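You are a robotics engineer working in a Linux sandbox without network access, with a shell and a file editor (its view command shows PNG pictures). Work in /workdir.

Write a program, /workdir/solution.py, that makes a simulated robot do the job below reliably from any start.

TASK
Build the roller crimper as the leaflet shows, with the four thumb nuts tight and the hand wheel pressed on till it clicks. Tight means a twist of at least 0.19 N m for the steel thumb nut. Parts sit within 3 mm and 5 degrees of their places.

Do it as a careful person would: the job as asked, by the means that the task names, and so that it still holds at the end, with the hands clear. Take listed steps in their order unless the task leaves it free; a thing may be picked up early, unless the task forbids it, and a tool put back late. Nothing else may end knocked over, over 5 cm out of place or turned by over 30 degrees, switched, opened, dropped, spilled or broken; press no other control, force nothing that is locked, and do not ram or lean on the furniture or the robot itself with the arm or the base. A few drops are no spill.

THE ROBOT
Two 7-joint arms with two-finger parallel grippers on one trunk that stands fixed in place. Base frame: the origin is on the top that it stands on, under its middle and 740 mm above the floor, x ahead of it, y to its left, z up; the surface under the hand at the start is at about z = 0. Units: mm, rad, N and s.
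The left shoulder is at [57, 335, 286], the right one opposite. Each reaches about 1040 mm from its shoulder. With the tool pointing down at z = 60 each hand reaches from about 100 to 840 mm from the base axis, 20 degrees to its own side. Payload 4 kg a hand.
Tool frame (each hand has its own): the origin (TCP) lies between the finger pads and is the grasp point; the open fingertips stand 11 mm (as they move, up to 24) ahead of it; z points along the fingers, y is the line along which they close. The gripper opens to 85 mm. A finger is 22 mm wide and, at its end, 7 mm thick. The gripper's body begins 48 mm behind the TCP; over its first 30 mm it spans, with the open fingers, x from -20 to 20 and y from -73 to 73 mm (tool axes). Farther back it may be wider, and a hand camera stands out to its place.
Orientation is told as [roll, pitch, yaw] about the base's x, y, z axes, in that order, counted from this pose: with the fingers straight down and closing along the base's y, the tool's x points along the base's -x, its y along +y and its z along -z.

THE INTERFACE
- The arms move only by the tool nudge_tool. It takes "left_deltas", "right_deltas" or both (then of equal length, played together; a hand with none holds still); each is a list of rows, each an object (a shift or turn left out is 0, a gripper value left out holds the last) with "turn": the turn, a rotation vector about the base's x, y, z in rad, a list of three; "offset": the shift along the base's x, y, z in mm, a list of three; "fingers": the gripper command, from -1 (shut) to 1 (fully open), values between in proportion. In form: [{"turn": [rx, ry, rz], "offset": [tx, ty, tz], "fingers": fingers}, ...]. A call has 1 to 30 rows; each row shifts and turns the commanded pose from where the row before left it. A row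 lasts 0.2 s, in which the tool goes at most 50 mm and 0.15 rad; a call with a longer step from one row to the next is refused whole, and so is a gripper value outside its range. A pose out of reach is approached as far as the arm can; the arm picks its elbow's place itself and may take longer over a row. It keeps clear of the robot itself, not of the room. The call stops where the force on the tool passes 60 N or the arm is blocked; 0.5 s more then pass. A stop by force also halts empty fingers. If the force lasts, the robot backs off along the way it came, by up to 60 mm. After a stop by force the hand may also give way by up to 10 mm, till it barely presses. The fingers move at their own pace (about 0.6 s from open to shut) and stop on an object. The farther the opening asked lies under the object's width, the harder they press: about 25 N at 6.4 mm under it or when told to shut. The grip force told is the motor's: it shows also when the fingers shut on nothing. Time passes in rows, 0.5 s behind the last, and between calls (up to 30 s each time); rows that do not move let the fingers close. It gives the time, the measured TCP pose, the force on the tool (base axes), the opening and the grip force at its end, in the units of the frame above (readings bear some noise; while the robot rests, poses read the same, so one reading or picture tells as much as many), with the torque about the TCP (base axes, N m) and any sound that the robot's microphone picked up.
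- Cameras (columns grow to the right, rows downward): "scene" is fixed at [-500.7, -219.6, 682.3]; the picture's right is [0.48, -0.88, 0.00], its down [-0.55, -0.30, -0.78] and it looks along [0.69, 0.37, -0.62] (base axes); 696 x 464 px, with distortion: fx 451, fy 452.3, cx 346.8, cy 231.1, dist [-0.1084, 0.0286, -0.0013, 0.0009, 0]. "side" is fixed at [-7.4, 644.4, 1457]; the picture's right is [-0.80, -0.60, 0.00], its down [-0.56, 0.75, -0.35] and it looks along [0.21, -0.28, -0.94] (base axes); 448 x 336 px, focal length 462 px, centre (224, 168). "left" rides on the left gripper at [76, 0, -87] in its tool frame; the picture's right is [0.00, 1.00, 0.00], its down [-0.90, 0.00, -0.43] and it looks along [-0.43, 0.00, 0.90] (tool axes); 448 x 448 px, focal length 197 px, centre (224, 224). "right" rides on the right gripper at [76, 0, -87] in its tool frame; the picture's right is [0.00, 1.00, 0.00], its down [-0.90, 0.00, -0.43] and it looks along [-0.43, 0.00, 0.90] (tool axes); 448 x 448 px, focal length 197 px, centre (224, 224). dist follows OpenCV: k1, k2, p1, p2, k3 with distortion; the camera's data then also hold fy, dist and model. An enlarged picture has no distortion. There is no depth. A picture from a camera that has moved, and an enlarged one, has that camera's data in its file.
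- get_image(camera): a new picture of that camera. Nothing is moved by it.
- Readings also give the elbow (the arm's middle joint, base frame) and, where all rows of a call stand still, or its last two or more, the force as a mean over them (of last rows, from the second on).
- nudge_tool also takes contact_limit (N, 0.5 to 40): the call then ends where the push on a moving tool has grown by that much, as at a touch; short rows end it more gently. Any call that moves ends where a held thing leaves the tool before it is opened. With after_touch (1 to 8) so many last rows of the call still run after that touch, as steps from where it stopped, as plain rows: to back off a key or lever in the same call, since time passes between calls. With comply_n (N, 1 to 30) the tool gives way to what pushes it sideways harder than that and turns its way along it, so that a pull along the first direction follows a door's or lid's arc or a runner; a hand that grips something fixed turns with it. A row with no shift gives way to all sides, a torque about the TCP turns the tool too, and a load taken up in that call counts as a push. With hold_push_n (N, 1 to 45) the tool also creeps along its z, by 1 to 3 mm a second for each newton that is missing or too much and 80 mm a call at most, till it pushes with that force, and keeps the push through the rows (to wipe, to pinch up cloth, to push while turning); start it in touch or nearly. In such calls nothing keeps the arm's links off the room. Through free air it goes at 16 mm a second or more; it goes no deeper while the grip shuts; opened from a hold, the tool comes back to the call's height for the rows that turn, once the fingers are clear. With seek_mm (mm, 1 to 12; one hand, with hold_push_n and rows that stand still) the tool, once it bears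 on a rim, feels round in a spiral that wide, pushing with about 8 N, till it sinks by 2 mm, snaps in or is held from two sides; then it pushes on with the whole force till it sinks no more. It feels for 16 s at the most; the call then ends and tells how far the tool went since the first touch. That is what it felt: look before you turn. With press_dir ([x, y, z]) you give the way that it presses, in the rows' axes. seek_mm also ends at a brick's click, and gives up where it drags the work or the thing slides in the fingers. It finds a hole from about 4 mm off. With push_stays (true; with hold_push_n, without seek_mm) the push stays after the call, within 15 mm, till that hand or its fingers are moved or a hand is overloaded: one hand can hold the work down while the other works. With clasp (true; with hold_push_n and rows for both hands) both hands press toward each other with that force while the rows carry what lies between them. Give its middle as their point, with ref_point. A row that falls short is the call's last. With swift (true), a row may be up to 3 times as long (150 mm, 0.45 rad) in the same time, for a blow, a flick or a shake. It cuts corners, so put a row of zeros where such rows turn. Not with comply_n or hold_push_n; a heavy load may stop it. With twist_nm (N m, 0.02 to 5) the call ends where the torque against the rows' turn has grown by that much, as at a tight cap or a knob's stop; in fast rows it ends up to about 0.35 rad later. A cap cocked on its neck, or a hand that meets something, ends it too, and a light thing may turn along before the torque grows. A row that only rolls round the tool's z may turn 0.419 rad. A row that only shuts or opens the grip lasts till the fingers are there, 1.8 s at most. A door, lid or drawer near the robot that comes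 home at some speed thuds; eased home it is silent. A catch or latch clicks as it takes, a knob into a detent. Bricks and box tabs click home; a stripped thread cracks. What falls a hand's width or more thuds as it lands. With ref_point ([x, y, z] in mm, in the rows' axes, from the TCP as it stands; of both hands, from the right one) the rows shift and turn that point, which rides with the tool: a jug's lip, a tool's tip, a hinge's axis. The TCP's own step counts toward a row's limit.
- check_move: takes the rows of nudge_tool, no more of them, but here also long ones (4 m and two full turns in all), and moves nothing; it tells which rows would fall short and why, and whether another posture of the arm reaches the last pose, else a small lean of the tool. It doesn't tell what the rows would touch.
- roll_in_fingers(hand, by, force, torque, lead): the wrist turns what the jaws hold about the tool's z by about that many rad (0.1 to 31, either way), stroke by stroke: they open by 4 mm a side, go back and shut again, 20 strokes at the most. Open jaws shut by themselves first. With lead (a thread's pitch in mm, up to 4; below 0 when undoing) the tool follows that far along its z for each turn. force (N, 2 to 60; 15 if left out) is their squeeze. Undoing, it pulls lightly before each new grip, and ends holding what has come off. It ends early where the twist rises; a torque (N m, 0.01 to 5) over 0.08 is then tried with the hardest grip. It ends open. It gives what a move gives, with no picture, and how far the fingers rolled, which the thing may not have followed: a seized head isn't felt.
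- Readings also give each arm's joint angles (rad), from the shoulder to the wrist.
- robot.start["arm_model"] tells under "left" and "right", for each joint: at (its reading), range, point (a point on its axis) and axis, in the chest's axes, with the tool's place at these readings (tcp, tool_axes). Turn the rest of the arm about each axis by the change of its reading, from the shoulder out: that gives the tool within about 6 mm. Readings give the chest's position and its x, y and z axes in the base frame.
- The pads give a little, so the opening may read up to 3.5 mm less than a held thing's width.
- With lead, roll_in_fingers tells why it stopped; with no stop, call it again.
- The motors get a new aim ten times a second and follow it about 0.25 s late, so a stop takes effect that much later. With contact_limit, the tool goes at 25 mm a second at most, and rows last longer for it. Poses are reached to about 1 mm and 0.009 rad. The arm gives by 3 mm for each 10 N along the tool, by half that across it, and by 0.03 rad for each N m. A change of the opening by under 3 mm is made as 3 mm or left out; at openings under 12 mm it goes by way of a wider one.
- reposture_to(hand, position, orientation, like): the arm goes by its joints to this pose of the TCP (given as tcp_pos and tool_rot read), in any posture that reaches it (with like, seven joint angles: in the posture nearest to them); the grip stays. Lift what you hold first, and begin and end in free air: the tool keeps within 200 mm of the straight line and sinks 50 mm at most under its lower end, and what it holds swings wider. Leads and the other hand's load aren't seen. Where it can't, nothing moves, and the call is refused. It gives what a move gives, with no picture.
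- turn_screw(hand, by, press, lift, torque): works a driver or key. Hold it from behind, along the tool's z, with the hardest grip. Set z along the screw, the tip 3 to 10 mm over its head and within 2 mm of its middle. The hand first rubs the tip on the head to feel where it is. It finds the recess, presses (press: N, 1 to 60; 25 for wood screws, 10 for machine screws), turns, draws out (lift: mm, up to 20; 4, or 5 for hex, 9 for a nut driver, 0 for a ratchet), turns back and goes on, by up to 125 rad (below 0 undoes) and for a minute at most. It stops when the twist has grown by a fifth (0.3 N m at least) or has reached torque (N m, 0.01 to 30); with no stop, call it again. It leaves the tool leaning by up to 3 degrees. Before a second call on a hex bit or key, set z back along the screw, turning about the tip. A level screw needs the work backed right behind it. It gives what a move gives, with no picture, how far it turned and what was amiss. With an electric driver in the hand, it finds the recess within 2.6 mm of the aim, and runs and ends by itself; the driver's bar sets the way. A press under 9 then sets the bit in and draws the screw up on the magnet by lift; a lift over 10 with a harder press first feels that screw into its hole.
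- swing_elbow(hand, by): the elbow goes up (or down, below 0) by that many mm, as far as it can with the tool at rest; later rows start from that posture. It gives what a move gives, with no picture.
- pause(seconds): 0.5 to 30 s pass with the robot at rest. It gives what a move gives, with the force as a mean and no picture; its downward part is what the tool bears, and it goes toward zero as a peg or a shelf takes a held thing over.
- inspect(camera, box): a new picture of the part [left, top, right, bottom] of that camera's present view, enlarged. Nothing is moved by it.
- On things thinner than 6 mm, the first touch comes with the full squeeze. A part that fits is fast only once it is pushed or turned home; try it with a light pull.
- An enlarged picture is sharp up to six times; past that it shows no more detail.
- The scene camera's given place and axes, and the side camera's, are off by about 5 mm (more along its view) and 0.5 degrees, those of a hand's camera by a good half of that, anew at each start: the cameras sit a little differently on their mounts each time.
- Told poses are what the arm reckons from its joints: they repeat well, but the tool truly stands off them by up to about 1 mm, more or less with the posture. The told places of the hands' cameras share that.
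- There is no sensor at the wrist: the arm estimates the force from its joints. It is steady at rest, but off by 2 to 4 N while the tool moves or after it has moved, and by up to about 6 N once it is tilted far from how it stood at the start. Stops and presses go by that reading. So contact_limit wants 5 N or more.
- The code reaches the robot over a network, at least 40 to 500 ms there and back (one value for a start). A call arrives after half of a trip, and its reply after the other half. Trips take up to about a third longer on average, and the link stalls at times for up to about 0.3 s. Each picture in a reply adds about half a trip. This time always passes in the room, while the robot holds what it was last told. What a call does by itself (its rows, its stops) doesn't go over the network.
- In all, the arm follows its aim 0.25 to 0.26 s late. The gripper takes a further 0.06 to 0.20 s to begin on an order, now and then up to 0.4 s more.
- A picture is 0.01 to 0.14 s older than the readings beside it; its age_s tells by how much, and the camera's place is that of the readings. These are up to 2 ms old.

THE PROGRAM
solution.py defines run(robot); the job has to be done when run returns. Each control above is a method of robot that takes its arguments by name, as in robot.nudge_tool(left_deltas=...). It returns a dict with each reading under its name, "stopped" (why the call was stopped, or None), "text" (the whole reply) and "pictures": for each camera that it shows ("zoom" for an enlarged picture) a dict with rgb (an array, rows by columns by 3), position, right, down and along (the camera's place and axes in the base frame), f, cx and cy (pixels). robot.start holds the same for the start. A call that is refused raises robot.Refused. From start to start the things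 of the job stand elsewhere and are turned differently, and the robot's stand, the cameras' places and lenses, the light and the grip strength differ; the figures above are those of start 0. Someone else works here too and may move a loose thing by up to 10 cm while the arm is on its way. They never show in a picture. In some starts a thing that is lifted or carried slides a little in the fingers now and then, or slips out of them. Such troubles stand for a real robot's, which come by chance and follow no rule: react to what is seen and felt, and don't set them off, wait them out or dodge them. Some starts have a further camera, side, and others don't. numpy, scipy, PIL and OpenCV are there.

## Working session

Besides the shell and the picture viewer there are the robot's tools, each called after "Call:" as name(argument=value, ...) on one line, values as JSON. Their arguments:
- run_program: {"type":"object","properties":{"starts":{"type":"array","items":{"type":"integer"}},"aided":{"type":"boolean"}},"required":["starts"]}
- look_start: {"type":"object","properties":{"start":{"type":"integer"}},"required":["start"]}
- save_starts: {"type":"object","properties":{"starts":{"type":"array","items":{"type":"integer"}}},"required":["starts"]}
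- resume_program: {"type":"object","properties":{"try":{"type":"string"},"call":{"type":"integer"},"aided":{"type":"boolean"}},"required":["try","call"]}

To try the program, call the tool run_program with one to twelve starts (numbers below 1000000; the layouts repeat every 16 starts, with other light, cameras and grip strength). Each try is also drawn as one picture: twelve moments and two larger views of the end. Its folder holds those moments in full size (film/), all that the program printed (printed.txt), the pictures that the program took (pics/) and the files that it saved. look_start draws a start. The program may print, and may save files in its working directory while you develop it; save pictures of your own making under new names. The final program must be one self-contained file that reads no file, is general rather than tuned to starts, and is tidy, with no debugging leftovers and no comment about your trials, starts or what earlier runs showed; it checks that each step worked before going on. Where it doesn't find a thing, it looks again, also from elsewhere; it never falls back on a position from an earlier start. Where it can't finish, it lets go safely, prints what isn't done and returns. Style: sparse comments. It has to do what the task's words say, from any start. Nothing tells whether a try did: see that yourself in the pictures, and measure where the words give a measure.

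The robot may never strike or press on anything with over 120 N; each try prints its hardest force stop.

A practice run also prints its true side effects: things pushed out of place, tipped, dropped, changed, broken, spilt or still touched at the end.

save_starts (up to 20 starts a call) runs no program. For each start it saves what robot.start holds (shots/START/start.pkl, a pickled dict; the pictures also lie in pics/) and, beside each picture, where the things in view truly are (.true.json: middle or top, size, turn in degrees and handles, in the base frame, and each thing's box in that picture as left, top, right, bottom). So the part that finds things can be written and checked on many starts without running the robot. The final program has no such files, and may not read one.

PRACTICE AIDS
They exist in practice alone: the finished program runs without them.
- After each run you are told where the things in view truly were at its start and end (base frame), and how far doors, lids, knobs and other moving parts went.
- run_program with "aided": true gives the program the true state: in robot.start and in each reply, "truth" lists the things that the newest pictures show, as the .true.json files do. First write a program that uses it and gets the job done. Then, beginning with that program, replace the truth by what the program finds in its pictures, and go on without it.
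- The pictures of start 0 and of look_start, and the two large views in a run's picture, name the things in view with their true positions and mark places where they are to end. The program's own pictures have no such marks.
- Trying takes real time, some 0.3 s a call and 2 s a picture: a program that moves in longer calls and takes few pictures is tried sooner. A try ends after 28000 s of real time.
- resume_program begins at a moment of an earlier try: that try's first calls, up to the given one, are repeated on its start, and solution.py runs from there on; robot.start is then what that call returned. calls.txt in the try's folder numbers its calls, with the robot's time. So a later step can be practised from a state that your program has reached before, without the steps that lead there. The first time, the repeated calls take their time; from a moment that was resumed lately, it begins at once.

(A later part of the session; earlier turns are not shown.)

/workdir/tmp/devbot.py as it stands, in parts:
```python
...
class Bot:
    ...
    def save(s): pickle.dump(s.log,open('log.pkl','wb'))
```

Call:
resume_program(try="039_start121", call=566, aided=true)

```text
start 121: the program ran to its end; ended at 1715 s after 3 calls; force stops 0; side effects: crimp nut1 is still touched; picture: runs/041_start121/film.png
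truly, at the start (base frame, mm): lower bearing block middle [297.0, -382.0, 13.0], turned -154.0 degrees; lower bearing block middle [445.0, -266.0, 13.0], turned -140.0 degrees; plain roller middle [288.0, 351.0, 23.0], turned -94.0 degrees; double bearing block middle [219.0, 12.0, 15.0], turned -104.0 degrees; double bearing block middle [484.0, 77.0, 15.0], turned 164.0 degrees; drive roller middle [388.0, 421.0, 23.0], turned -90.0 degrees; bearing cap middle [192.0, -219.0, 14.0], turned -8.0 degrees; bearing cap middle [313.0, -169.0, 14.0], turned 117.0 degrees; spring bush middle [341.0, -100.0, 8.0], turned 47.0 degrees; spring bush middle [291.0, -78.0, 8.0], turned -3.0 degrees; spring bush middle [627.0, -204.0, 8.0], turned -126.0 degrees; spring bush middle [388.0, -344.0, 8.0], turned -166.0 degrees; feed table middle [495.0, 480.0, 20.0], turned -4.0 degrees; depth stop middle [522.0, 601.0, 26.0], turned 6.0 degrees; steel thumb nut middle [164.0, -322.0, 7.0], turned 81.0 degrees; steel thumb nut middle [336.0, -39.0, 7.0], turned 159.0 degrees
truly, at the end (base frame, mm): lower bearing block middle [367.0, 273.0, 23.0], turned -90.0 degrees; lower bearing block middle [367.0, 27.0, 23.0], turned -90.0 degrees; plain roller middle [367.0, 150.0, 36.0], turned 180.0 degrees; double bearing block middle [367.0, 273.0, 51.0], turned -90.0 degrees; double bearing block middle [367.0, 27.0, 51.0], turned 90.0 degrees; drive roller middle [367.0, 141.0, 66.0], turned -180.0 degrees; bearing cap middle [367.0, 272.0, 80.0], turned 90.0 degrees; bearing cap middle [367.0, 28.0, 80.0], turned 90.0 degrees; spring bush middle [392.0, 28.0, 102.0], turned 58.0 degrees; spring bush middle [393.0, 272.0, 102.0], turned 54.0 degrees; spring bush middle [343.0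, 272.0, 102.0], turned 164.0 degrees; spring bush middle [342.0, 28.0, 102.0], turned -114.0 degrees; feed table middle [495.0, 480.0, 20.0], turned -4.0 degrees; depth stop middle [522.0, 601.0, 26.0], turned 6.0 degrees; steel thumb nut middle [164.0, -322.0, 7.0], turned 81.0 degrees; steel thumb nut middle [339.0, -80.0, 16.0], turned -165.0 degrees
time_s: 1712.8
left_tcp_pos: [290.9, 487.4, 339.6]
left_tool_rot: [0.002, 0.0, -2.546]
left_wrist_force: [0.8, -0.7, 0.2]
left_ft_torque: [0.2, -0.13, 0.11]
left_grip_width: 36.8
left_grip_force: 0.0
right_tcp_pos: [335.3, -64.1, 32.1]
right_tool_rot: [0.002, -0.443, -1.312]
right_wrist_force: [0.4, -0.7, 0.6]
right_ft_torque: [0.23, 0.28, 0.25]
right_grip_width: 24.0
right_grip_force: 34.7
right joints allow a turn about the tool's z of: [4.887, -3.142]
{'name': 'steel thumb nut', 'centre': [164.0, -322.0, 7.0], 'size': [25.0, 25.0, 14.0], 'yaw': 81.0, 'tilt': 0, 'foot_top_z': [0.0, 14.0]}
{'name': 'steel thumb nut', 'centre': [340.0, -80.0, 16.0], 'size': [25.0, 25.0, 14.0], 'yaw': -165.0, 'tilt': 90, 'foot_top_z': [1.0, 32.0]}
```

Call:
resume_program(try="039_start121", call=567, aided=true)

```text
start 121: the program ran to its end; ended at 1717 s after 3 calls; force stops 0; side effects: crimp nut1 is still touched; picture: runs/042_start121/film.png
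truly, at the start (base frame, mm): lower bearing block middle [297.0, -382.0, 13.0], turned -154.0 degrees; lower bearing block middle [445.0, -266.0, 13.0], turned -140.0 degrees; plain roller middle [288.0, 351.0, 23.0], turned -94.0 degrees; double bearing block middle [219.0, 12.0, 15.0], turned -104.0 degrees; double bearing block middle [484.0, 77.0, 15.0], turned 164.0 degrees; drive roller middle [388.0, 421.0, 23.0], turned -90.0 degrees; bearing cap middle [192.0, -219.0, 14.0], turned -8.0 degrees; bearing cap middle [313.0, -169.0, 14.0], turned 117.0 degrees; spring bush middle [341.0, -100.0, 8.0], turned 47.0 degrees; spring bush middle [291.0, -78.0, 8.0], turned -3.0 degrees; spring bush middle [627.0, -204.0, 8.0], turned -126.0 degrees; spring bush middle [388.0, -344.0, 8.0], turned -166.0 degrees; feed table middle [495.0, 480.0, 20.0], turned -4.0 degrees; depth stop middle [522.0, 601.0, 26.0], turned 6.0 degrees; steel thumb nut middle [164.0, -322.0, 7.0], turned 81.0 degrees; steel thumb nut middle [336.0, -39.0, 7.0], turned 159.0 degrees
truly, at the end (base frame, mm): lower bearing block middle [367.0, 273.0, 23.0], turned -90.0 degrees; lower bearing block middle [367.0, 27.0, 23.0], turned -90.0 degrees; plain roller middle [367.0, 150.0, 36.0], turned 180.0 degrees; double bearing block middle [367.0, 273.0, 51.0], turned -90.0 degrees; double bearing block middle [367.0, 27.0, 51.0], turned 90.0 degrees; drive roller middle [367.0, 141.0, 66.0], turned -180.0 degrees; bearing cap middle [367.0, 272.0, 80.0], turned 90.0 degrees; bearing cap middle [367.0, 28.0, 80.0], turned 90.0 degrees; spring bush middle [392.0, 28.0, 102.0], turned 58.0 degrees; spring bush middle [393.0, 272.0, 102.0], turned 54.0 degrees; spring bush middle [343.0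, 272.0, 102.0], turned 164.0 degrees; spring bush middle [342.0, 28.0, 102.0], turned -114.0 degrees; feed table middle [495.0, 480.0, 20.0], turned -4.0 degrees; depth stop middle [522.0, 601.0, 26.0], turned 6.0 degrees; steel thumb nut middle [164.0, -322.0, 7.0], turned 81.0 degrees; steel thumb nut middle [326.0, -33.0, 115.0], turned -165.0 degrees
time_s: 1714.7
left_tcp_pos: [290.9, 487.4, 339.6]
left_tool_rot: [0.002, 0.0, -2.546]
left_wrist_force: [0.8, -0.6, 0.2]
left_ft_torque: [0.19, -0.12, 0.11]
left_grip_width: 36.8
left_grip_force: 0.0
right_tcp_pos: [321.0, -17.0, 131.0]
right_tool_rot: [0.002, -0.443, -1.312]
right_wrist_force: [-0.1, 0.5, 1.2]
right_ft_torque: [0.16, 0.16, 0.17]
right_grip_width: 24.0
right_grip_force: 34.7
right joints allow a turn about the tool's z of: [4.712, -3.316]
{'name': 'steel thumb nut', 'centre': [164.0, -322.0, 7.0], 'size': [25.0, 25.0, 14.0], 'yaw': 81.0, 'tilt': 0, 'foot_top_z': [0.0, 14.0]}
{'name': 'steel thumb nut', 'centre': [326.0, -33.0, 115.0], 'size': [25.0, 25.0, 14.0], 'yaw': -165.0, 'tilt': 90, 'foot_top_z': [100.0, 130.0]}
```

```bash
cd /workdir && cat runs/039_start121/pics/572_right.json; echo; python3 - <<'E'
import glob,os
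L=[l.split() for l in open('runs/039_start121/calls.txt')]
calls=[(int(l[0]),l[3]) for l in L if l[3] in('inspect','get_image')]
P=sorted([p for p in glob.glob('runs/039_start121/pics/*.png') if not os.path.basename(p).startswith('000')], key=lambda p:int(os.path.basename(p).split('_')[0]))
print(len(calls),len(P))
for (c,n),p in zip(calls,P):
    if c in (330,336,338,415,422,424,508,514,516,549,562,568,570,573): print(c,n,os.path.basename(p))
E
```

```text
{"position": [404.5, -1.3, 196.1], "right": [0.5009, -0.8656, -0.0013], "down": [-0.781, -0.4525, 0.4305], "along": [-0.3732, -0.2146, -0.9026], "f": 196.6, "cx": 224.0, "cy": 224.0, "age_s": 0.032}
415 415
330 inspect 379_zoom.png
336 get_image 386_left.png
338 get_image 388_left.png
415 inspect 467_zoom.png
508 inspect 566_zoom.png
514 get_image 572_right.png
516 get_image 574_right.png
549 inspect 608_zoom.png
562 inspect 621_zoom.png
568 get_image 627_right.png
570 get_image 629_right.png
573 get_image 632_left.png
```

```bash
cd /workdir && python3 - <<'E'
from PIL import Image
d='runs/039_start121/pics/'
import glob
names=['379_zoom','386_left','467_zoom','566_zoom','572_right','608_zoom','621_zoom','627_right']
W=Image.new('RGB',(4*380,2*380))
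for i,n in enumerate(names):
    W.paste(Image.open(d+n+'.png').resize((380,380)),(i%4*380,i//4*380))
W.save('tmp/a.png')
E
```

```text
(no output)
```

View /workdir/tmp/a.png

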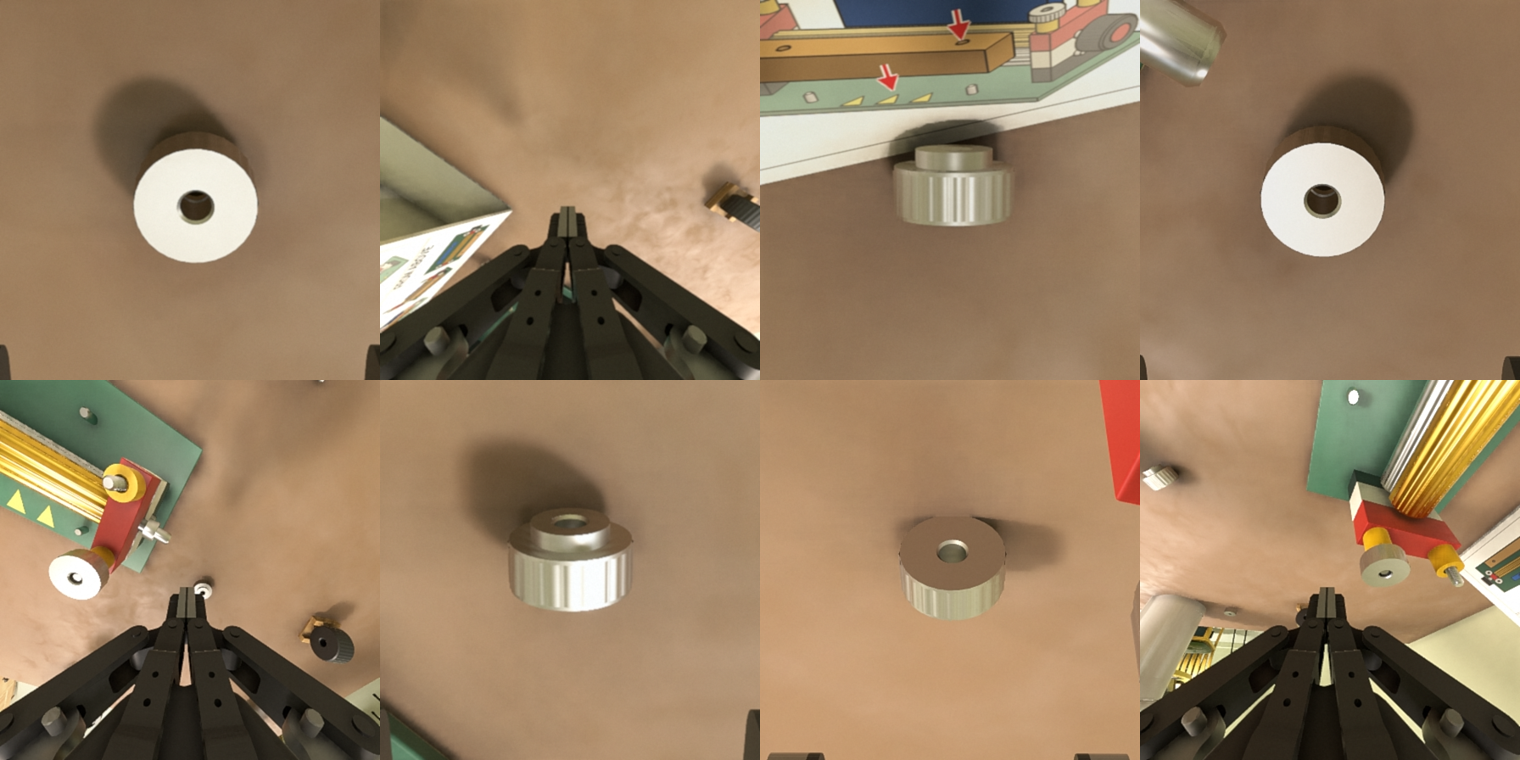

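```bash
cd /workdir && cat > tmp/cl.py <<'E'
import glob,os,sys
run,a,b=sys.argv[1],int(sys.argv[2]),int(sys.argv[3])
L=[l.split() for l in open(f'runs/{run}/calls.txt')]
short={'nudge_tool':'n','inspect':'I','get_image':'G','roll_in_fingers':'R','reposture_to':'P','swing_elbow':'S'}
s=''
for l in L:
    n=int(l[0])
    if a<=n<b:
        if n%20==0 or n==a: s+=f'\n{n:4d} t={l[1]:>7} '
        s+=short.get(l[3],'?')
print(s)
if len(sys.argv)>4:
    from PIL import Image, ImageDraw
    calls=[int(l[0]) for l in L if l[3] in('inspect','get_image')]
    P=sorted([p for p in glob.glob(f'runs/{run}/pics/*.png') if not os.path.basename(p).startswith('000')], key=lambda p:int(os.path.basename(p).split('_')[0]))
    sel=[(c,p) for c,p in zip(calls,P) if a<=c<b]
    if sys.argv[4]=='z': sel=[x for x in sel if 'zoom' in x[1]]
    w=6; S=250
    W=Image.new('RGB',(w*S,((len(sel)+w-1)//w)*S))
    for i,(c,p) in enumerate(sel):
        im=Image.open(p).convert('RGB').resize((S,S)); ImageDraw.Draw(im).text((3,3),str(c),fill=(0,0,255)); W.paste(im,(i%w*S,i//w*S))
    W.save('tmp/a.png'); print(len(sel))
E
python3 tmp/cl.py 039_start112 300 720
```

```text
 300 t=  702.1 nRnRnRnRnRnRnRnRnnIn
 320 t=  956.3 nnnnnGnGnGInGnGnGnGI
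 340 t=  992.8 nGnSGInGInGInInnnnnn
 360 t= 1056.2 nnnnnnnnSInnnnnnnnnI
 380 t= 1109.7 InnnnnnRnRnRnRnRnRnR
 400 t= 1462.1 nRnRnRnRnRnRnRnRnRnR
 420 t= 1712.0 nRnRnRnnGInGInGIGnSG
 440 t= 1797.7 InGInGInInnnnnnSnnnn
 460 t= 1852.6 GnGInGInGInInnnnnnSn
 480 t= 1912.5 nnnnInnnnnnnnnnnInnI
 500 t= 1985.4 nnnnnnnIInnnnRnRnRnR
 520 t= 2155.2 nRnRnRnRnnnInnnnnnnI
 540 t= 2269.7 InnnnRnRnRnRnRnRnRnR
 560 t= 2515.2 nnnnInGnSGnGnGInGInG
 580 t= 2569.5 nGGnnnnGInGInGInInnn
 600 t= 2642.7 nnnnSnnnnnnnInnnnnnn
 620 t= 2702.5 IInnnnRnRnRnRnRnRnRn
 640 t= 2936.3 RnnInnInnnnnnnIInnnn
 660 t= 2974.8 nnnnnnnnnInnnnnnGnGn
 680 t= 3012.7 GnGnInnnnnnnIInnnnIn
 700 t= 3081.8 InnnnnnnIInnnnI
```

View /workdir/runs/039_start112/film.png

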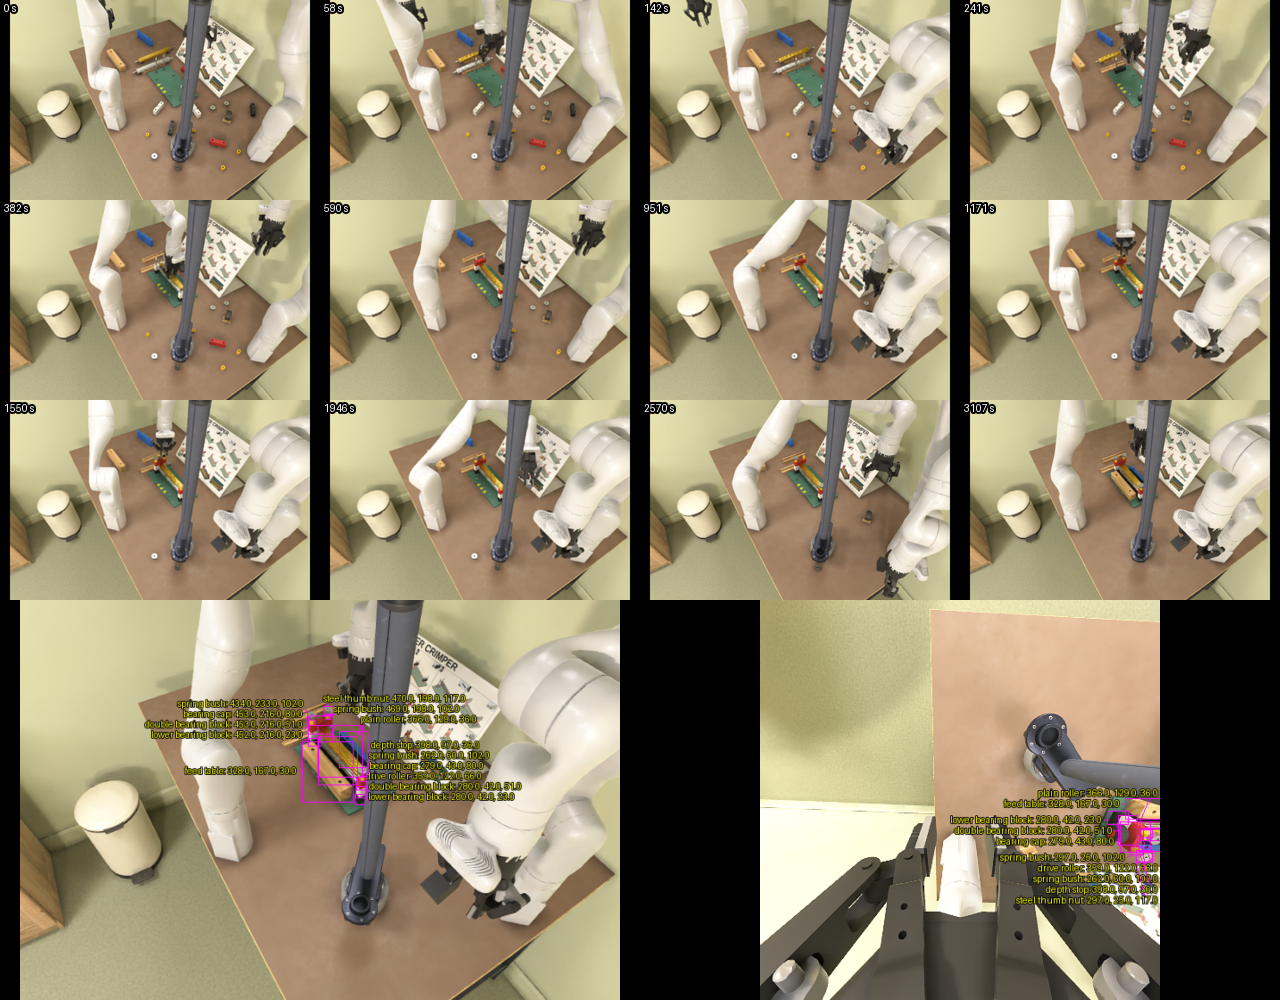

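```bash
cd /workdir && python3 tmp/cl.py 039_start112 340 510 z
```

```text
 340 t=  992.8 nGnSGInGInGInInnnnnn
 360 t= 1056.2 nnnnnnnnSInnnnnnnnnI
 380 t= 1109.7 InnnnnnRnRnRnRnRnRnR
 400 t= 1462.1 nRnRnRnRnRnRnRnRnRnR
 420 t= 1712.0 nRnRnRnnGInGInGIGnSG
 440 t= 1797.7 InGInGInInnnnnnSnnnn
 460 t= 1852.6 GnGInGInGInInnnnnnSn
 480 t= 1912.5 nnnnInnnnnnnnnnnInnI
 500 t= 1985.4 nnnnnnnIIn
23
```

View /workdir/tmp/a.png

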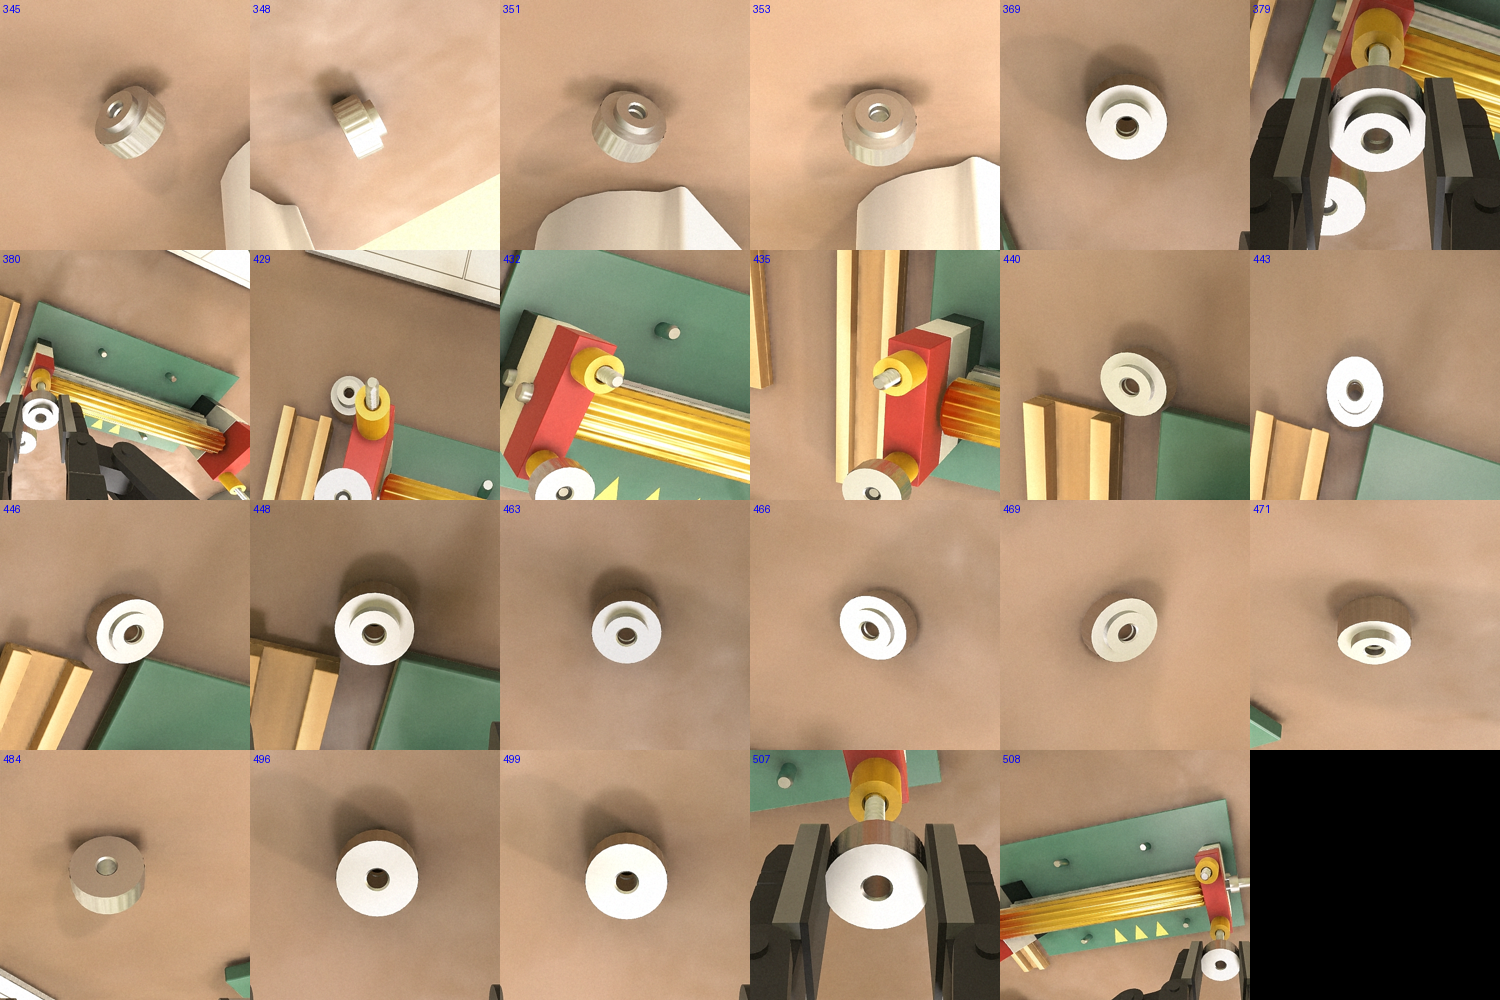

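```bash
cd /workdir && cat src/30_vision.py
```

```text
# ---------------------------------------------------------------- pictures and outlines

def tints(rgb):
    """Redness, blueness and brightness, all as logarithms; colours that glare has bleached are restored."""
    r, g, b = np.moveaxis(np.log(rgb + 8), -1, 0)
    glare = ramp(rgb[..., 1], 195, 255) ** 2
    return np.stack([(1 + 2.2 * glare) * (r - g), (1 + 2.2 * glare) * (b - g), g + .4 * glare], -1)


def table_tint(pictures):
    t = np.vstack([tints(p['rgb'][::3, ::3].astype(np.float32)).reshape(-1, 3) for p in pictures])
    brown = (t[:, 0] > .11) & (t[:, 0] < .4) & (t[:, 1] > -.42) & (t[:, 1] < -.05) & (t[:, 2] > 4.1)
    return np.median(t[brown] if brown.sum() > 200 else t, 0)


class View:
    """A picture with its camera; blind lists the solids that are known to stand in the way."""

    def __init__(self, picture, table, mount=np.eye(4), blind=()):
        self.rgb = np.asarray(picture['rgb'], np.float32)
        axes = np.column_stack([picture['right'], picture['down'], picture['along']])
        self.told = pose(picture['position'], Rotation.from_matrix(axes).as_matrix())
        self.pose = self.told @ mount
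        self.f = picture['f']
        self.centre = np.array([picture['cx'], picture['cy']]) - .5
        self.bulge = picture.get('dist', (0, 0))[:2]
        self.size = np.array(self.rgb.shape[1::-1])
        self.table, self.blind = table, []
        self.hide(blind)

    def hide(self, solids):
        rays = self.rays(grid((0, self.size[0]), (0, self.size[1])))
        middle = unit(rays.sum(0))
        for solid in solids:
            way = solid[0][:3, 3] - self.eye
            spread = np.arccos((rays @ middle).min()) + np.arcsin(min(norm(solid[1]) / norm(way), 1))
            if norm(way) < norm(solid[1]) or np.arccos(unit(way) @ middle) < spread + .05:
                self.blind.append(solid)
        self.__dict__.pop('clear', None)

    @property
    def eye(self):
        return self.pose[:3, 3]

    def project(self, points, camera=None):
        T = self.pose if camera is None else camera
        d = (points - T[:3, 3]) @ T[:3, :3]
        xy = d[..., :2] / np.maximum(d[..., 2:], 1e-2)
        if self.bulge[0]:
            r = np.minimum((xy ** 2).sum(-1, keepdims=True), 2)
            xy = xy * (1 + self.bulge[0] * r + self.bulge[1] * r * r)
        return self.centre + self.f * xy

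    def rays(self, uv):
        xy = bent = (uv - self.centre) / self.f
        for _ in range(3):
            r = (xy ** 2).sum(1, keepdims=True)
            xy = bent / (1 + self.bulge[0] * r + self.bulge[1] * r * r)
        return unit(np.c_[xy, np.ones(len(xy))]) @ self.pose[:3, :3].T

    def on_level(self, uv, z):
        d = self.rays(uv)
        return self.eye + d * (z - self.eye[2]) / np.minimum(d[:, 2:], -1e-3)

    def scale(self, point):
        """Pixels to the millimetre at this point."""
        return self.f / max((point - self.eye) @ self.pose[:3, 2], 1)

    def sees(self, points, grow=.5):
        uv = self.project(points)
        return ((uv > 2) & (uv < self.size - 3)).all(-1) & ~hidden(self.blind, self.eye, points, grow)

    def sample(self, image, uv):
        flat = np.clip(uv, -9, 9999).astype(np.float32).reshape(-1, 2)
        rows = np.pad(flat, ((0, -len(flat) % 256), (0, 0))).reshape(-1, 256, 2)
        out = cv2.remap(image, rows, None, cv2.INTER_LINEAR, borderMode=cv2.BORDER_REPLICATE)
        return out.reshape(-1, *image.shape[2:])[:len(flat)].reshape(*uv.shape[:-1], *image.shape[2:])

    @cached_property
    def colours(self):
        """For each colour, how much each pixel has of it, from 0 to 1."""
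        tint = tints(cv2.GaussianBlur(self.rgb, (0, 0), .8)) - self.table.astype(np.float32)
        a, b, light = np.moveaxis(tint, -1, 0)
        table = ramp(np.abs(a), .1, .06) * ramp(np.abs(b), .15, .1)
        weight, lit = (cv2.blur(cv2.blur(m, (91, 91)), (61, 61)) for m in (table, table * light))
        light = light - lit / (weight + .02)
        green = ramp(-a - b, .15, .25) * ramp(-a, .2, .28) * ramp(b, -.22, -.12)
        grey = ramp(-a, .06, .13) * ramp(a, -.4, -.32) * ramp(np.abs(b - .14), .28, .18) * (1 - green)
        warm = ramp(a, -.35, -.27) * ramp(a, .3, .2)
        dark = ramp(-light, .7, 1) * ramp(np.abs(a + .1), .25, .17) * (1 - green)
        return {'table': table, 'green': green, 'red': ramp(a, .18, .36), 'blue': ramp(-a, .25, .4) * ramp(b, .25, .4),
                'yellow': ramp(-b, .14, .32) * warm, 'gold': ramp(-b, .1, .3) * warm,
                'wood': ramp(-b, .05, .13) * ramp(-b, .75, .55) * warm,
                'mark': ramp(-b, .1, .25) * ramp(light, .1, .3),
                'steel': grey, 'white': grey * ramp(light, -.35, .15),
                'black': np.maximum(grey * ramp(light, .35, .1), dark)}

    @cached_property
    def clear(self):
        return self.free_of(self.blind)

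    def free_of(self, solids):
        """One for each pixel that shows none of these solids."""
        mask = np.zeros(self.size[::-1], np.uint8)
        for solid in solids:
            points = hull_points(solid, 3)
            depth = (points - self.eye) @ self.pose[:3, 2] - 5
            cuts = [a + (b - a) * da / (da - db) for a, da in zip(points, depth) if da > 0
                    for b, db in zip(points[depth < 0], depth[depth < 0])]
            if (depth > 0).any():
                uv = self.project(np.vstack([points[depth > 0], *cuts]))
                cv2.fillConvexPoly(mask, cv2.convexHull(uv.astype(np.int32)), 1)
        mask[[0, -1]] = mask[:, [0, -1]] = 1
        return 1 - mask.astype(np.float32)

    def shows(self, name, points, unseen=0.):
        """The colour's share at points on the table."""
        return self.sample(unseen + (self.colours[name] - unseen) * self.clear, self.project(points))


class Outline:
    """Points along edges. tone is the colour step expected from their left to their right, if any."""

    def __init__(self):
        self.pieces = []

    def add(self, points, tangents, tone=(0, 0, 0), weight=1., keep=True):
        n = len(points)
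        rows = np.c_[points, np.broadcast_to(tangents, (n, 3)), np.tile(tone, (n, 1)), np.full(n, weight)]
        self.pieces.append(rows[np.broadcast_to(keep, n)])

    def line(self, a, b, step, trim=1.5, **options):
        a, b = np.array(a, float), np.array(b, float)
        length = norm(b - a)
        k = np.linspace(trim, length - trim, max(int(length / step), 2))[:, None]
        self.add(a + k * unit(b - a), unit(b - a), **options)

    def ring(self, centre, axis, radius, count, facing=None, **options):
        """A circle, anticlockwise about axis; with facing, only the side that is turned toward that eye."""
        u = unit(np.cross(axis, EY))
        angles = np.arange(count)[:, None] * 2 * np.pi / count
        out = np.cos(angles) * u + np.sin(angles) * np.cross(axis, u)
        points = centre + radius * out
        keep = True if facing is None else (unit(facing - points) * out).sum(1) > .15
        self.add(points, np.cross(axis, out), keep=keep, **options)

    def flanks(self, a, b, radius, eye, *spread, **options):
        """The two lines that bound a cylinder as seen from eye."""
        a, b = np.array(a, float), np.array(b, float)
        axis = unit(b - a)
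        toward = eye - a - axis * (axis @ (eye - a))
        if norm(toward) > 1.5 * radius:
            k = radius / norm(toward)
            for s in (-1, 1):
                out = radius * (k * unit(toward) + s * np.sqrt(1 - k * k) * np.cross(axis, unit(toward)))
                self.line(a + out, b + out, *spread, **options)

    @property
    def weight(self):
        return sum(rows[:, 9].sum() for rows in self.pieces)

    def placed(self, T, view):
        """Points, tangents, tones and weights of what the view can see with the model at T."""
        rows = np.vstack(self.pieces)
        rows = rows[view.sees(carry(T, rows[:, :3]))]
        return rows[:, :3], rows[:, 3:6], rows[:, 6:9], rows[:, 9]


BRIGHTER, GROOVE = (.58, .58, .58), 5.4


def plate_outline(eye):
    out = Outline()
    corners = np.array([(-144.6, -74.7), (144.6, -74.7), (144.6, 74.7), (-144.6, 74.7)])
    for a, b in zip(corners, np.roll(corners, -1, 0)):
        a, b = np.r_[a, PLATE_TOP], np.r_[b, PLATE_TOP]
        if (eye - a) @ np.cross(unit(b - a), EZ) < 5:
            out.line(a, b, 5, 3, tone=(.7, -.7, 0))
    for x in (-30, 0, 30):
        corners = np.array([(x - 9.25, -70.1, PLATE_TOP), (x + 9.25, -70.1, PLATE_TOP), (x, -47.5, PLATE_TOP)])
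        for a, b in zip(corners, np.roll(corners, -1, 0)):
            out.line(a, b, 3, 3, tone=(-.85, -.5, 0), weight=1.01)
    for x, y in PINS:
        out.ring(np.array([x, y, PIN_TOP]), EZ, 3.05, 10, tone=(-.9, -.2, -.4), weight=.5)
    return out


def part_outline(kind, eye):
    out, half = Outline(), kind.half
    if kind.form == 'bar':
        for along, (j, k) in enumerate([(1, 2), (0, 2), (0, 1)]):
            for sj, sk in itertools.product((-1, 1), repeat=2):
                a = -half.copy()
                a[j], a[k] = sj * half[j], sk * half[k]
                b = a + 2 * half * np.eye(3)[along]
                sight = unit(eye - (a + b) / 2)
                low, high = sorted([sj * sight[j], sk * sight[k]])
                if high > 0 and not 0 < low < .1:
                    pieces = [(a, a + 29 * EX), (b - 29 * EX, b)] if along == 0 and sk in kind.grooves else [(a, b)]
                    for piece in pieces:
                        out.line(*piece, max(kind.size[along] / 30, 2), weight=1. if low <= 0 else .7)
        if kind is CRADLE:
            for y in (-8.5, 8.5):
                out.line((-half[0], y, half[2]), (half[0], y, half[2]), 5)
        for s, side in itertools.product(kind.grooves, (-1, 1)):
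            if s * eye[2] > half[2] + .2 * norm(eye):
                out.line((GROOVE * side, -9, s * half[2]), (GROOVE * side, 9, s * half[2]), 2)
            if side * eye[1] > half[1] + .2 * norm(eye):
                a = np.linspace(.3, np.pi - .3, 10)[:, None]
                out.add((0, side * half[1], s * half[2]) + GROOVE * (np.cos(a) * EX - s * np.sin(a) * EZ),
                        np.sin(a) * EX + s * np.cos(a) * EZ, weight=1.5)
    elif kind.form == 'ring':
        for i, (a, b, radius) in enumerate(kind.sections()):
            ends = np.array([a, kind.sections()[0][0] if i else b])[:, None] * EZ
            if not i or eye[2] < .1 * norm(eye):
                out.flanks(*ends, radius, eye, 2, .7, weight=.6)
                for end, side in zip(ends, (-1, 1)):
                    face = side * (eye - end)[2] > .1 * norm(eye)
                    out.ring(end, EZ, radius, 40 - 16 * i, None if face else eye, weight=1. if face else .4)
    elif kind is WHEEL:
        x, radius = half[:2]
        out.flanks(-10 * EX, 10 * EX, radius, eye, 1.5)
        for side in (-1, 1):
            if side * eye[0] > x + .1 * norm(eye):
                out.ring(side * x * EX, EX, radius - 2.1, 50)
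                out.ring((x + .75 if side > 0 else -x) * EX, EX, 11.75 if side > 0 else 6.1, 24, weight=1.5)
            else:
                out.ring(side * 10 * EX, EX, radius, 60, eye)
    else:
        for a, b, radius in kind.sections():
            out.flanks(a * EX, b * EX, radius, eye, max((b - a) / 40, 2))
            for x, s in ((a, -1), (b, 1)):
                if radius > 5 or abs(x) in (136, STUB_END):
                    out.ring(x * EX, EX, radius, int(2 * radius) + 12, None if s * (eye[0] - x) > 10 else eye)
    side = 1 if eye[2] > 0 else -1
    if abs(eye[2]) > half[2] + .2 * norm(eye):
        for x in kind.holes:
            out.ring(np.array([x, 0, side * kind.half[2]]), side * EZ, kind.bore, 20, tone=BRIGHTER, weight=1.5)
    return out


def normals(view, points, tangents, camera=None):
    uv = view.project(points, camera)
    t = unit(view.project(points + .05 * tangents, camera) - uv)
    return uv, np.stack([-t[..., 1], t[..., 0]], -1)


def steps_across(view, uv, n, tones, reach):
    """Where the picture has an edge near each point: offset along n in pixels, and its strength."""
    s = np.arange(-np.ceil(reach) - 3, np.ceil(reach) + 3.1, .5)
    across = uv[:, None] + s[:, None] * n[:, None]
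    along = (n[:, ::-1] * [1, -1])[:, None]
    strip = sum(view.sample(view.rgb, across + k * along) for k in (-1.3, 0, 1.3)) / 3
    step, s = strip[:, 4:] - strip[:, :-4], s[2:-2]
    strength = np.where(tones.any(1)[:, None], np.einsum('nsc,nc->ns', step, tones), norm(step, axis=2))
    best = (strength * (1 - .6 * (s / (reach + 2)) ** 2))[:, 4:-4].argmax(1) + 4
    near = np.take_along_axis(strength, best[:, None] + np.arange(-4, 5), 1)
    share = np.maximum(near - .5 * near[:, 4:5], 0) + 1e-9
    peaked = near[:, 4] >= .9 * near.max(1)
    return s[best] + share @ np.arange(-2, 2.1, .5) / share.sum(1), near[:, 4] * peaked


def edge_equations(view, outline, place, x, reach, free=None):
    """Normal equations that draw an outline onto the picture's edges; place(x) is (model, camera)."""
    T, camera = place(x)
    points, tangents, tones, weights = outline(carry(inv(T), camera[:3, 3])).placed(T, view)
    if len(points) < 8:
        return np.zeros((len(x), len(x))), np.zeros(len(x)), np.zeros(0), weights[:0]
    uv, n = normals(view, carry(T, points), tangents @ T[:3, :3].T, camera)
    offset, strength = steps_across(view, uv, n, tones, reach)
    J = np.zeros((len(uv), len(x)))
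    for j in range(len(x)) if free is None else free:
        T, camera = place(x + 1e-4 * np.eye(len(x))[j])
        J[:, j] = ((view.project(carry(T, points), camera) - uv) * n).sum(1) / 1e-4
    trust = ramp(strength, 3, 14)
    w = weights * trust / (1 + (offset / (.3 * reach + .15)) ** 2) ** 1.5 / .6 ** 2
    return J.T @ (w[:, None] * J), J.T @ (w * offset), ramp(strength, 4, 8) * (np.abs(offset) < 1.5), weights


Fit = namedtuple('Fit', 'pose share weight')


def fit(views, outline, T, spread, reach, axes=np.eye(4), rounds=10):
    """Refines a pose, held back by spread along and about these axes; share tells how many edges were met."""
    frame = pose(T[:3, 3], axes[:3, :3])
    own, x, stiffness = inv(frame) @ T, np.zeros(6), np.diag(1 / np.array(spread, float) ** 2)
    for k in (1, 1, .7, .5, .3, .2, .1, .1, 0, 0)[-rounds:]:
        A, b, met, weights = stiffness.copy(), -stiffness @ x, [], []
        for view in views:
            pixels = max(k * reach * view.scale(T[:3, 3]), 1.5)
            a, c, m, w = edge_equations(view, outline, lambda y: (frame @ twist(y) @ own, view.pose), x, pixels)
            A, b, met, weights = A + a, b + c, np.r_[met, m], np.r_[weights, w]
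        x += np.linalg.solve(A, b)
    return Fit(frame @ twist(x) @ own, met @ weights / max(weights.sum(), 25), weights.sum())


def sweep(views, kind, poses, offsets, step):
    """Tries the part's outline at each pose plus each offset; gives the poses that agree best with the views."""
    grains, found = [], []
    for view in views:
        smooth = cv2.GaussianBlur(view.rgb, (0, 0), 1.2)
        gx, gy = (cv2.Sobel(smooth, -1, *order) / 8 for order in ((1, 0), (0, 1)))
        grain = np.dstack([(gx * gx - gy * gy).sum(2), 2 * (gx * gy).sum(2)]) / \
            ((gx * gx + gy * gy).sum(2, keepdims=True) + 8)
        grains.append(cv2.GaussianBlur(grain, (0, 0), .45 * step * view.scale(poses[0][:3, 3])))
    for T in poses:
        scores = np.zeros(len(offsets))
        for view, grain in zip(views, grains):
            points, tangents, _, weights = kind.outline(carry(inv(T), view.eye)).placed(T, view)
            if len(points) >= 8:
                some = slice(None, None, len(points) // 70 + 1)
                uv, n = normals(view, carry(T, points[some]), tangents[some] @ T[:3, :3].T)
                expected = np.c_[n[:, 0] ** 2 - n[:, 1] ** 2, 2 * n[:, 0] * n[:, 1]] * weights[some, None]
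                moves = (view.project(T[:3, 3] + offsets) - view.project(T[:3, 3]))[:, None]
                scores += view.sample(grain, uv + moves).reshape(len(offsets), -1) @ expected.ravel() \
                    / max(weights[some].sum(), 25)
        found.append((scores.max(), shift(*offsets[scores.argmax()]) @ T))
    return [T for _, T in sorted(found, key=lambda item: -item[0])]
```

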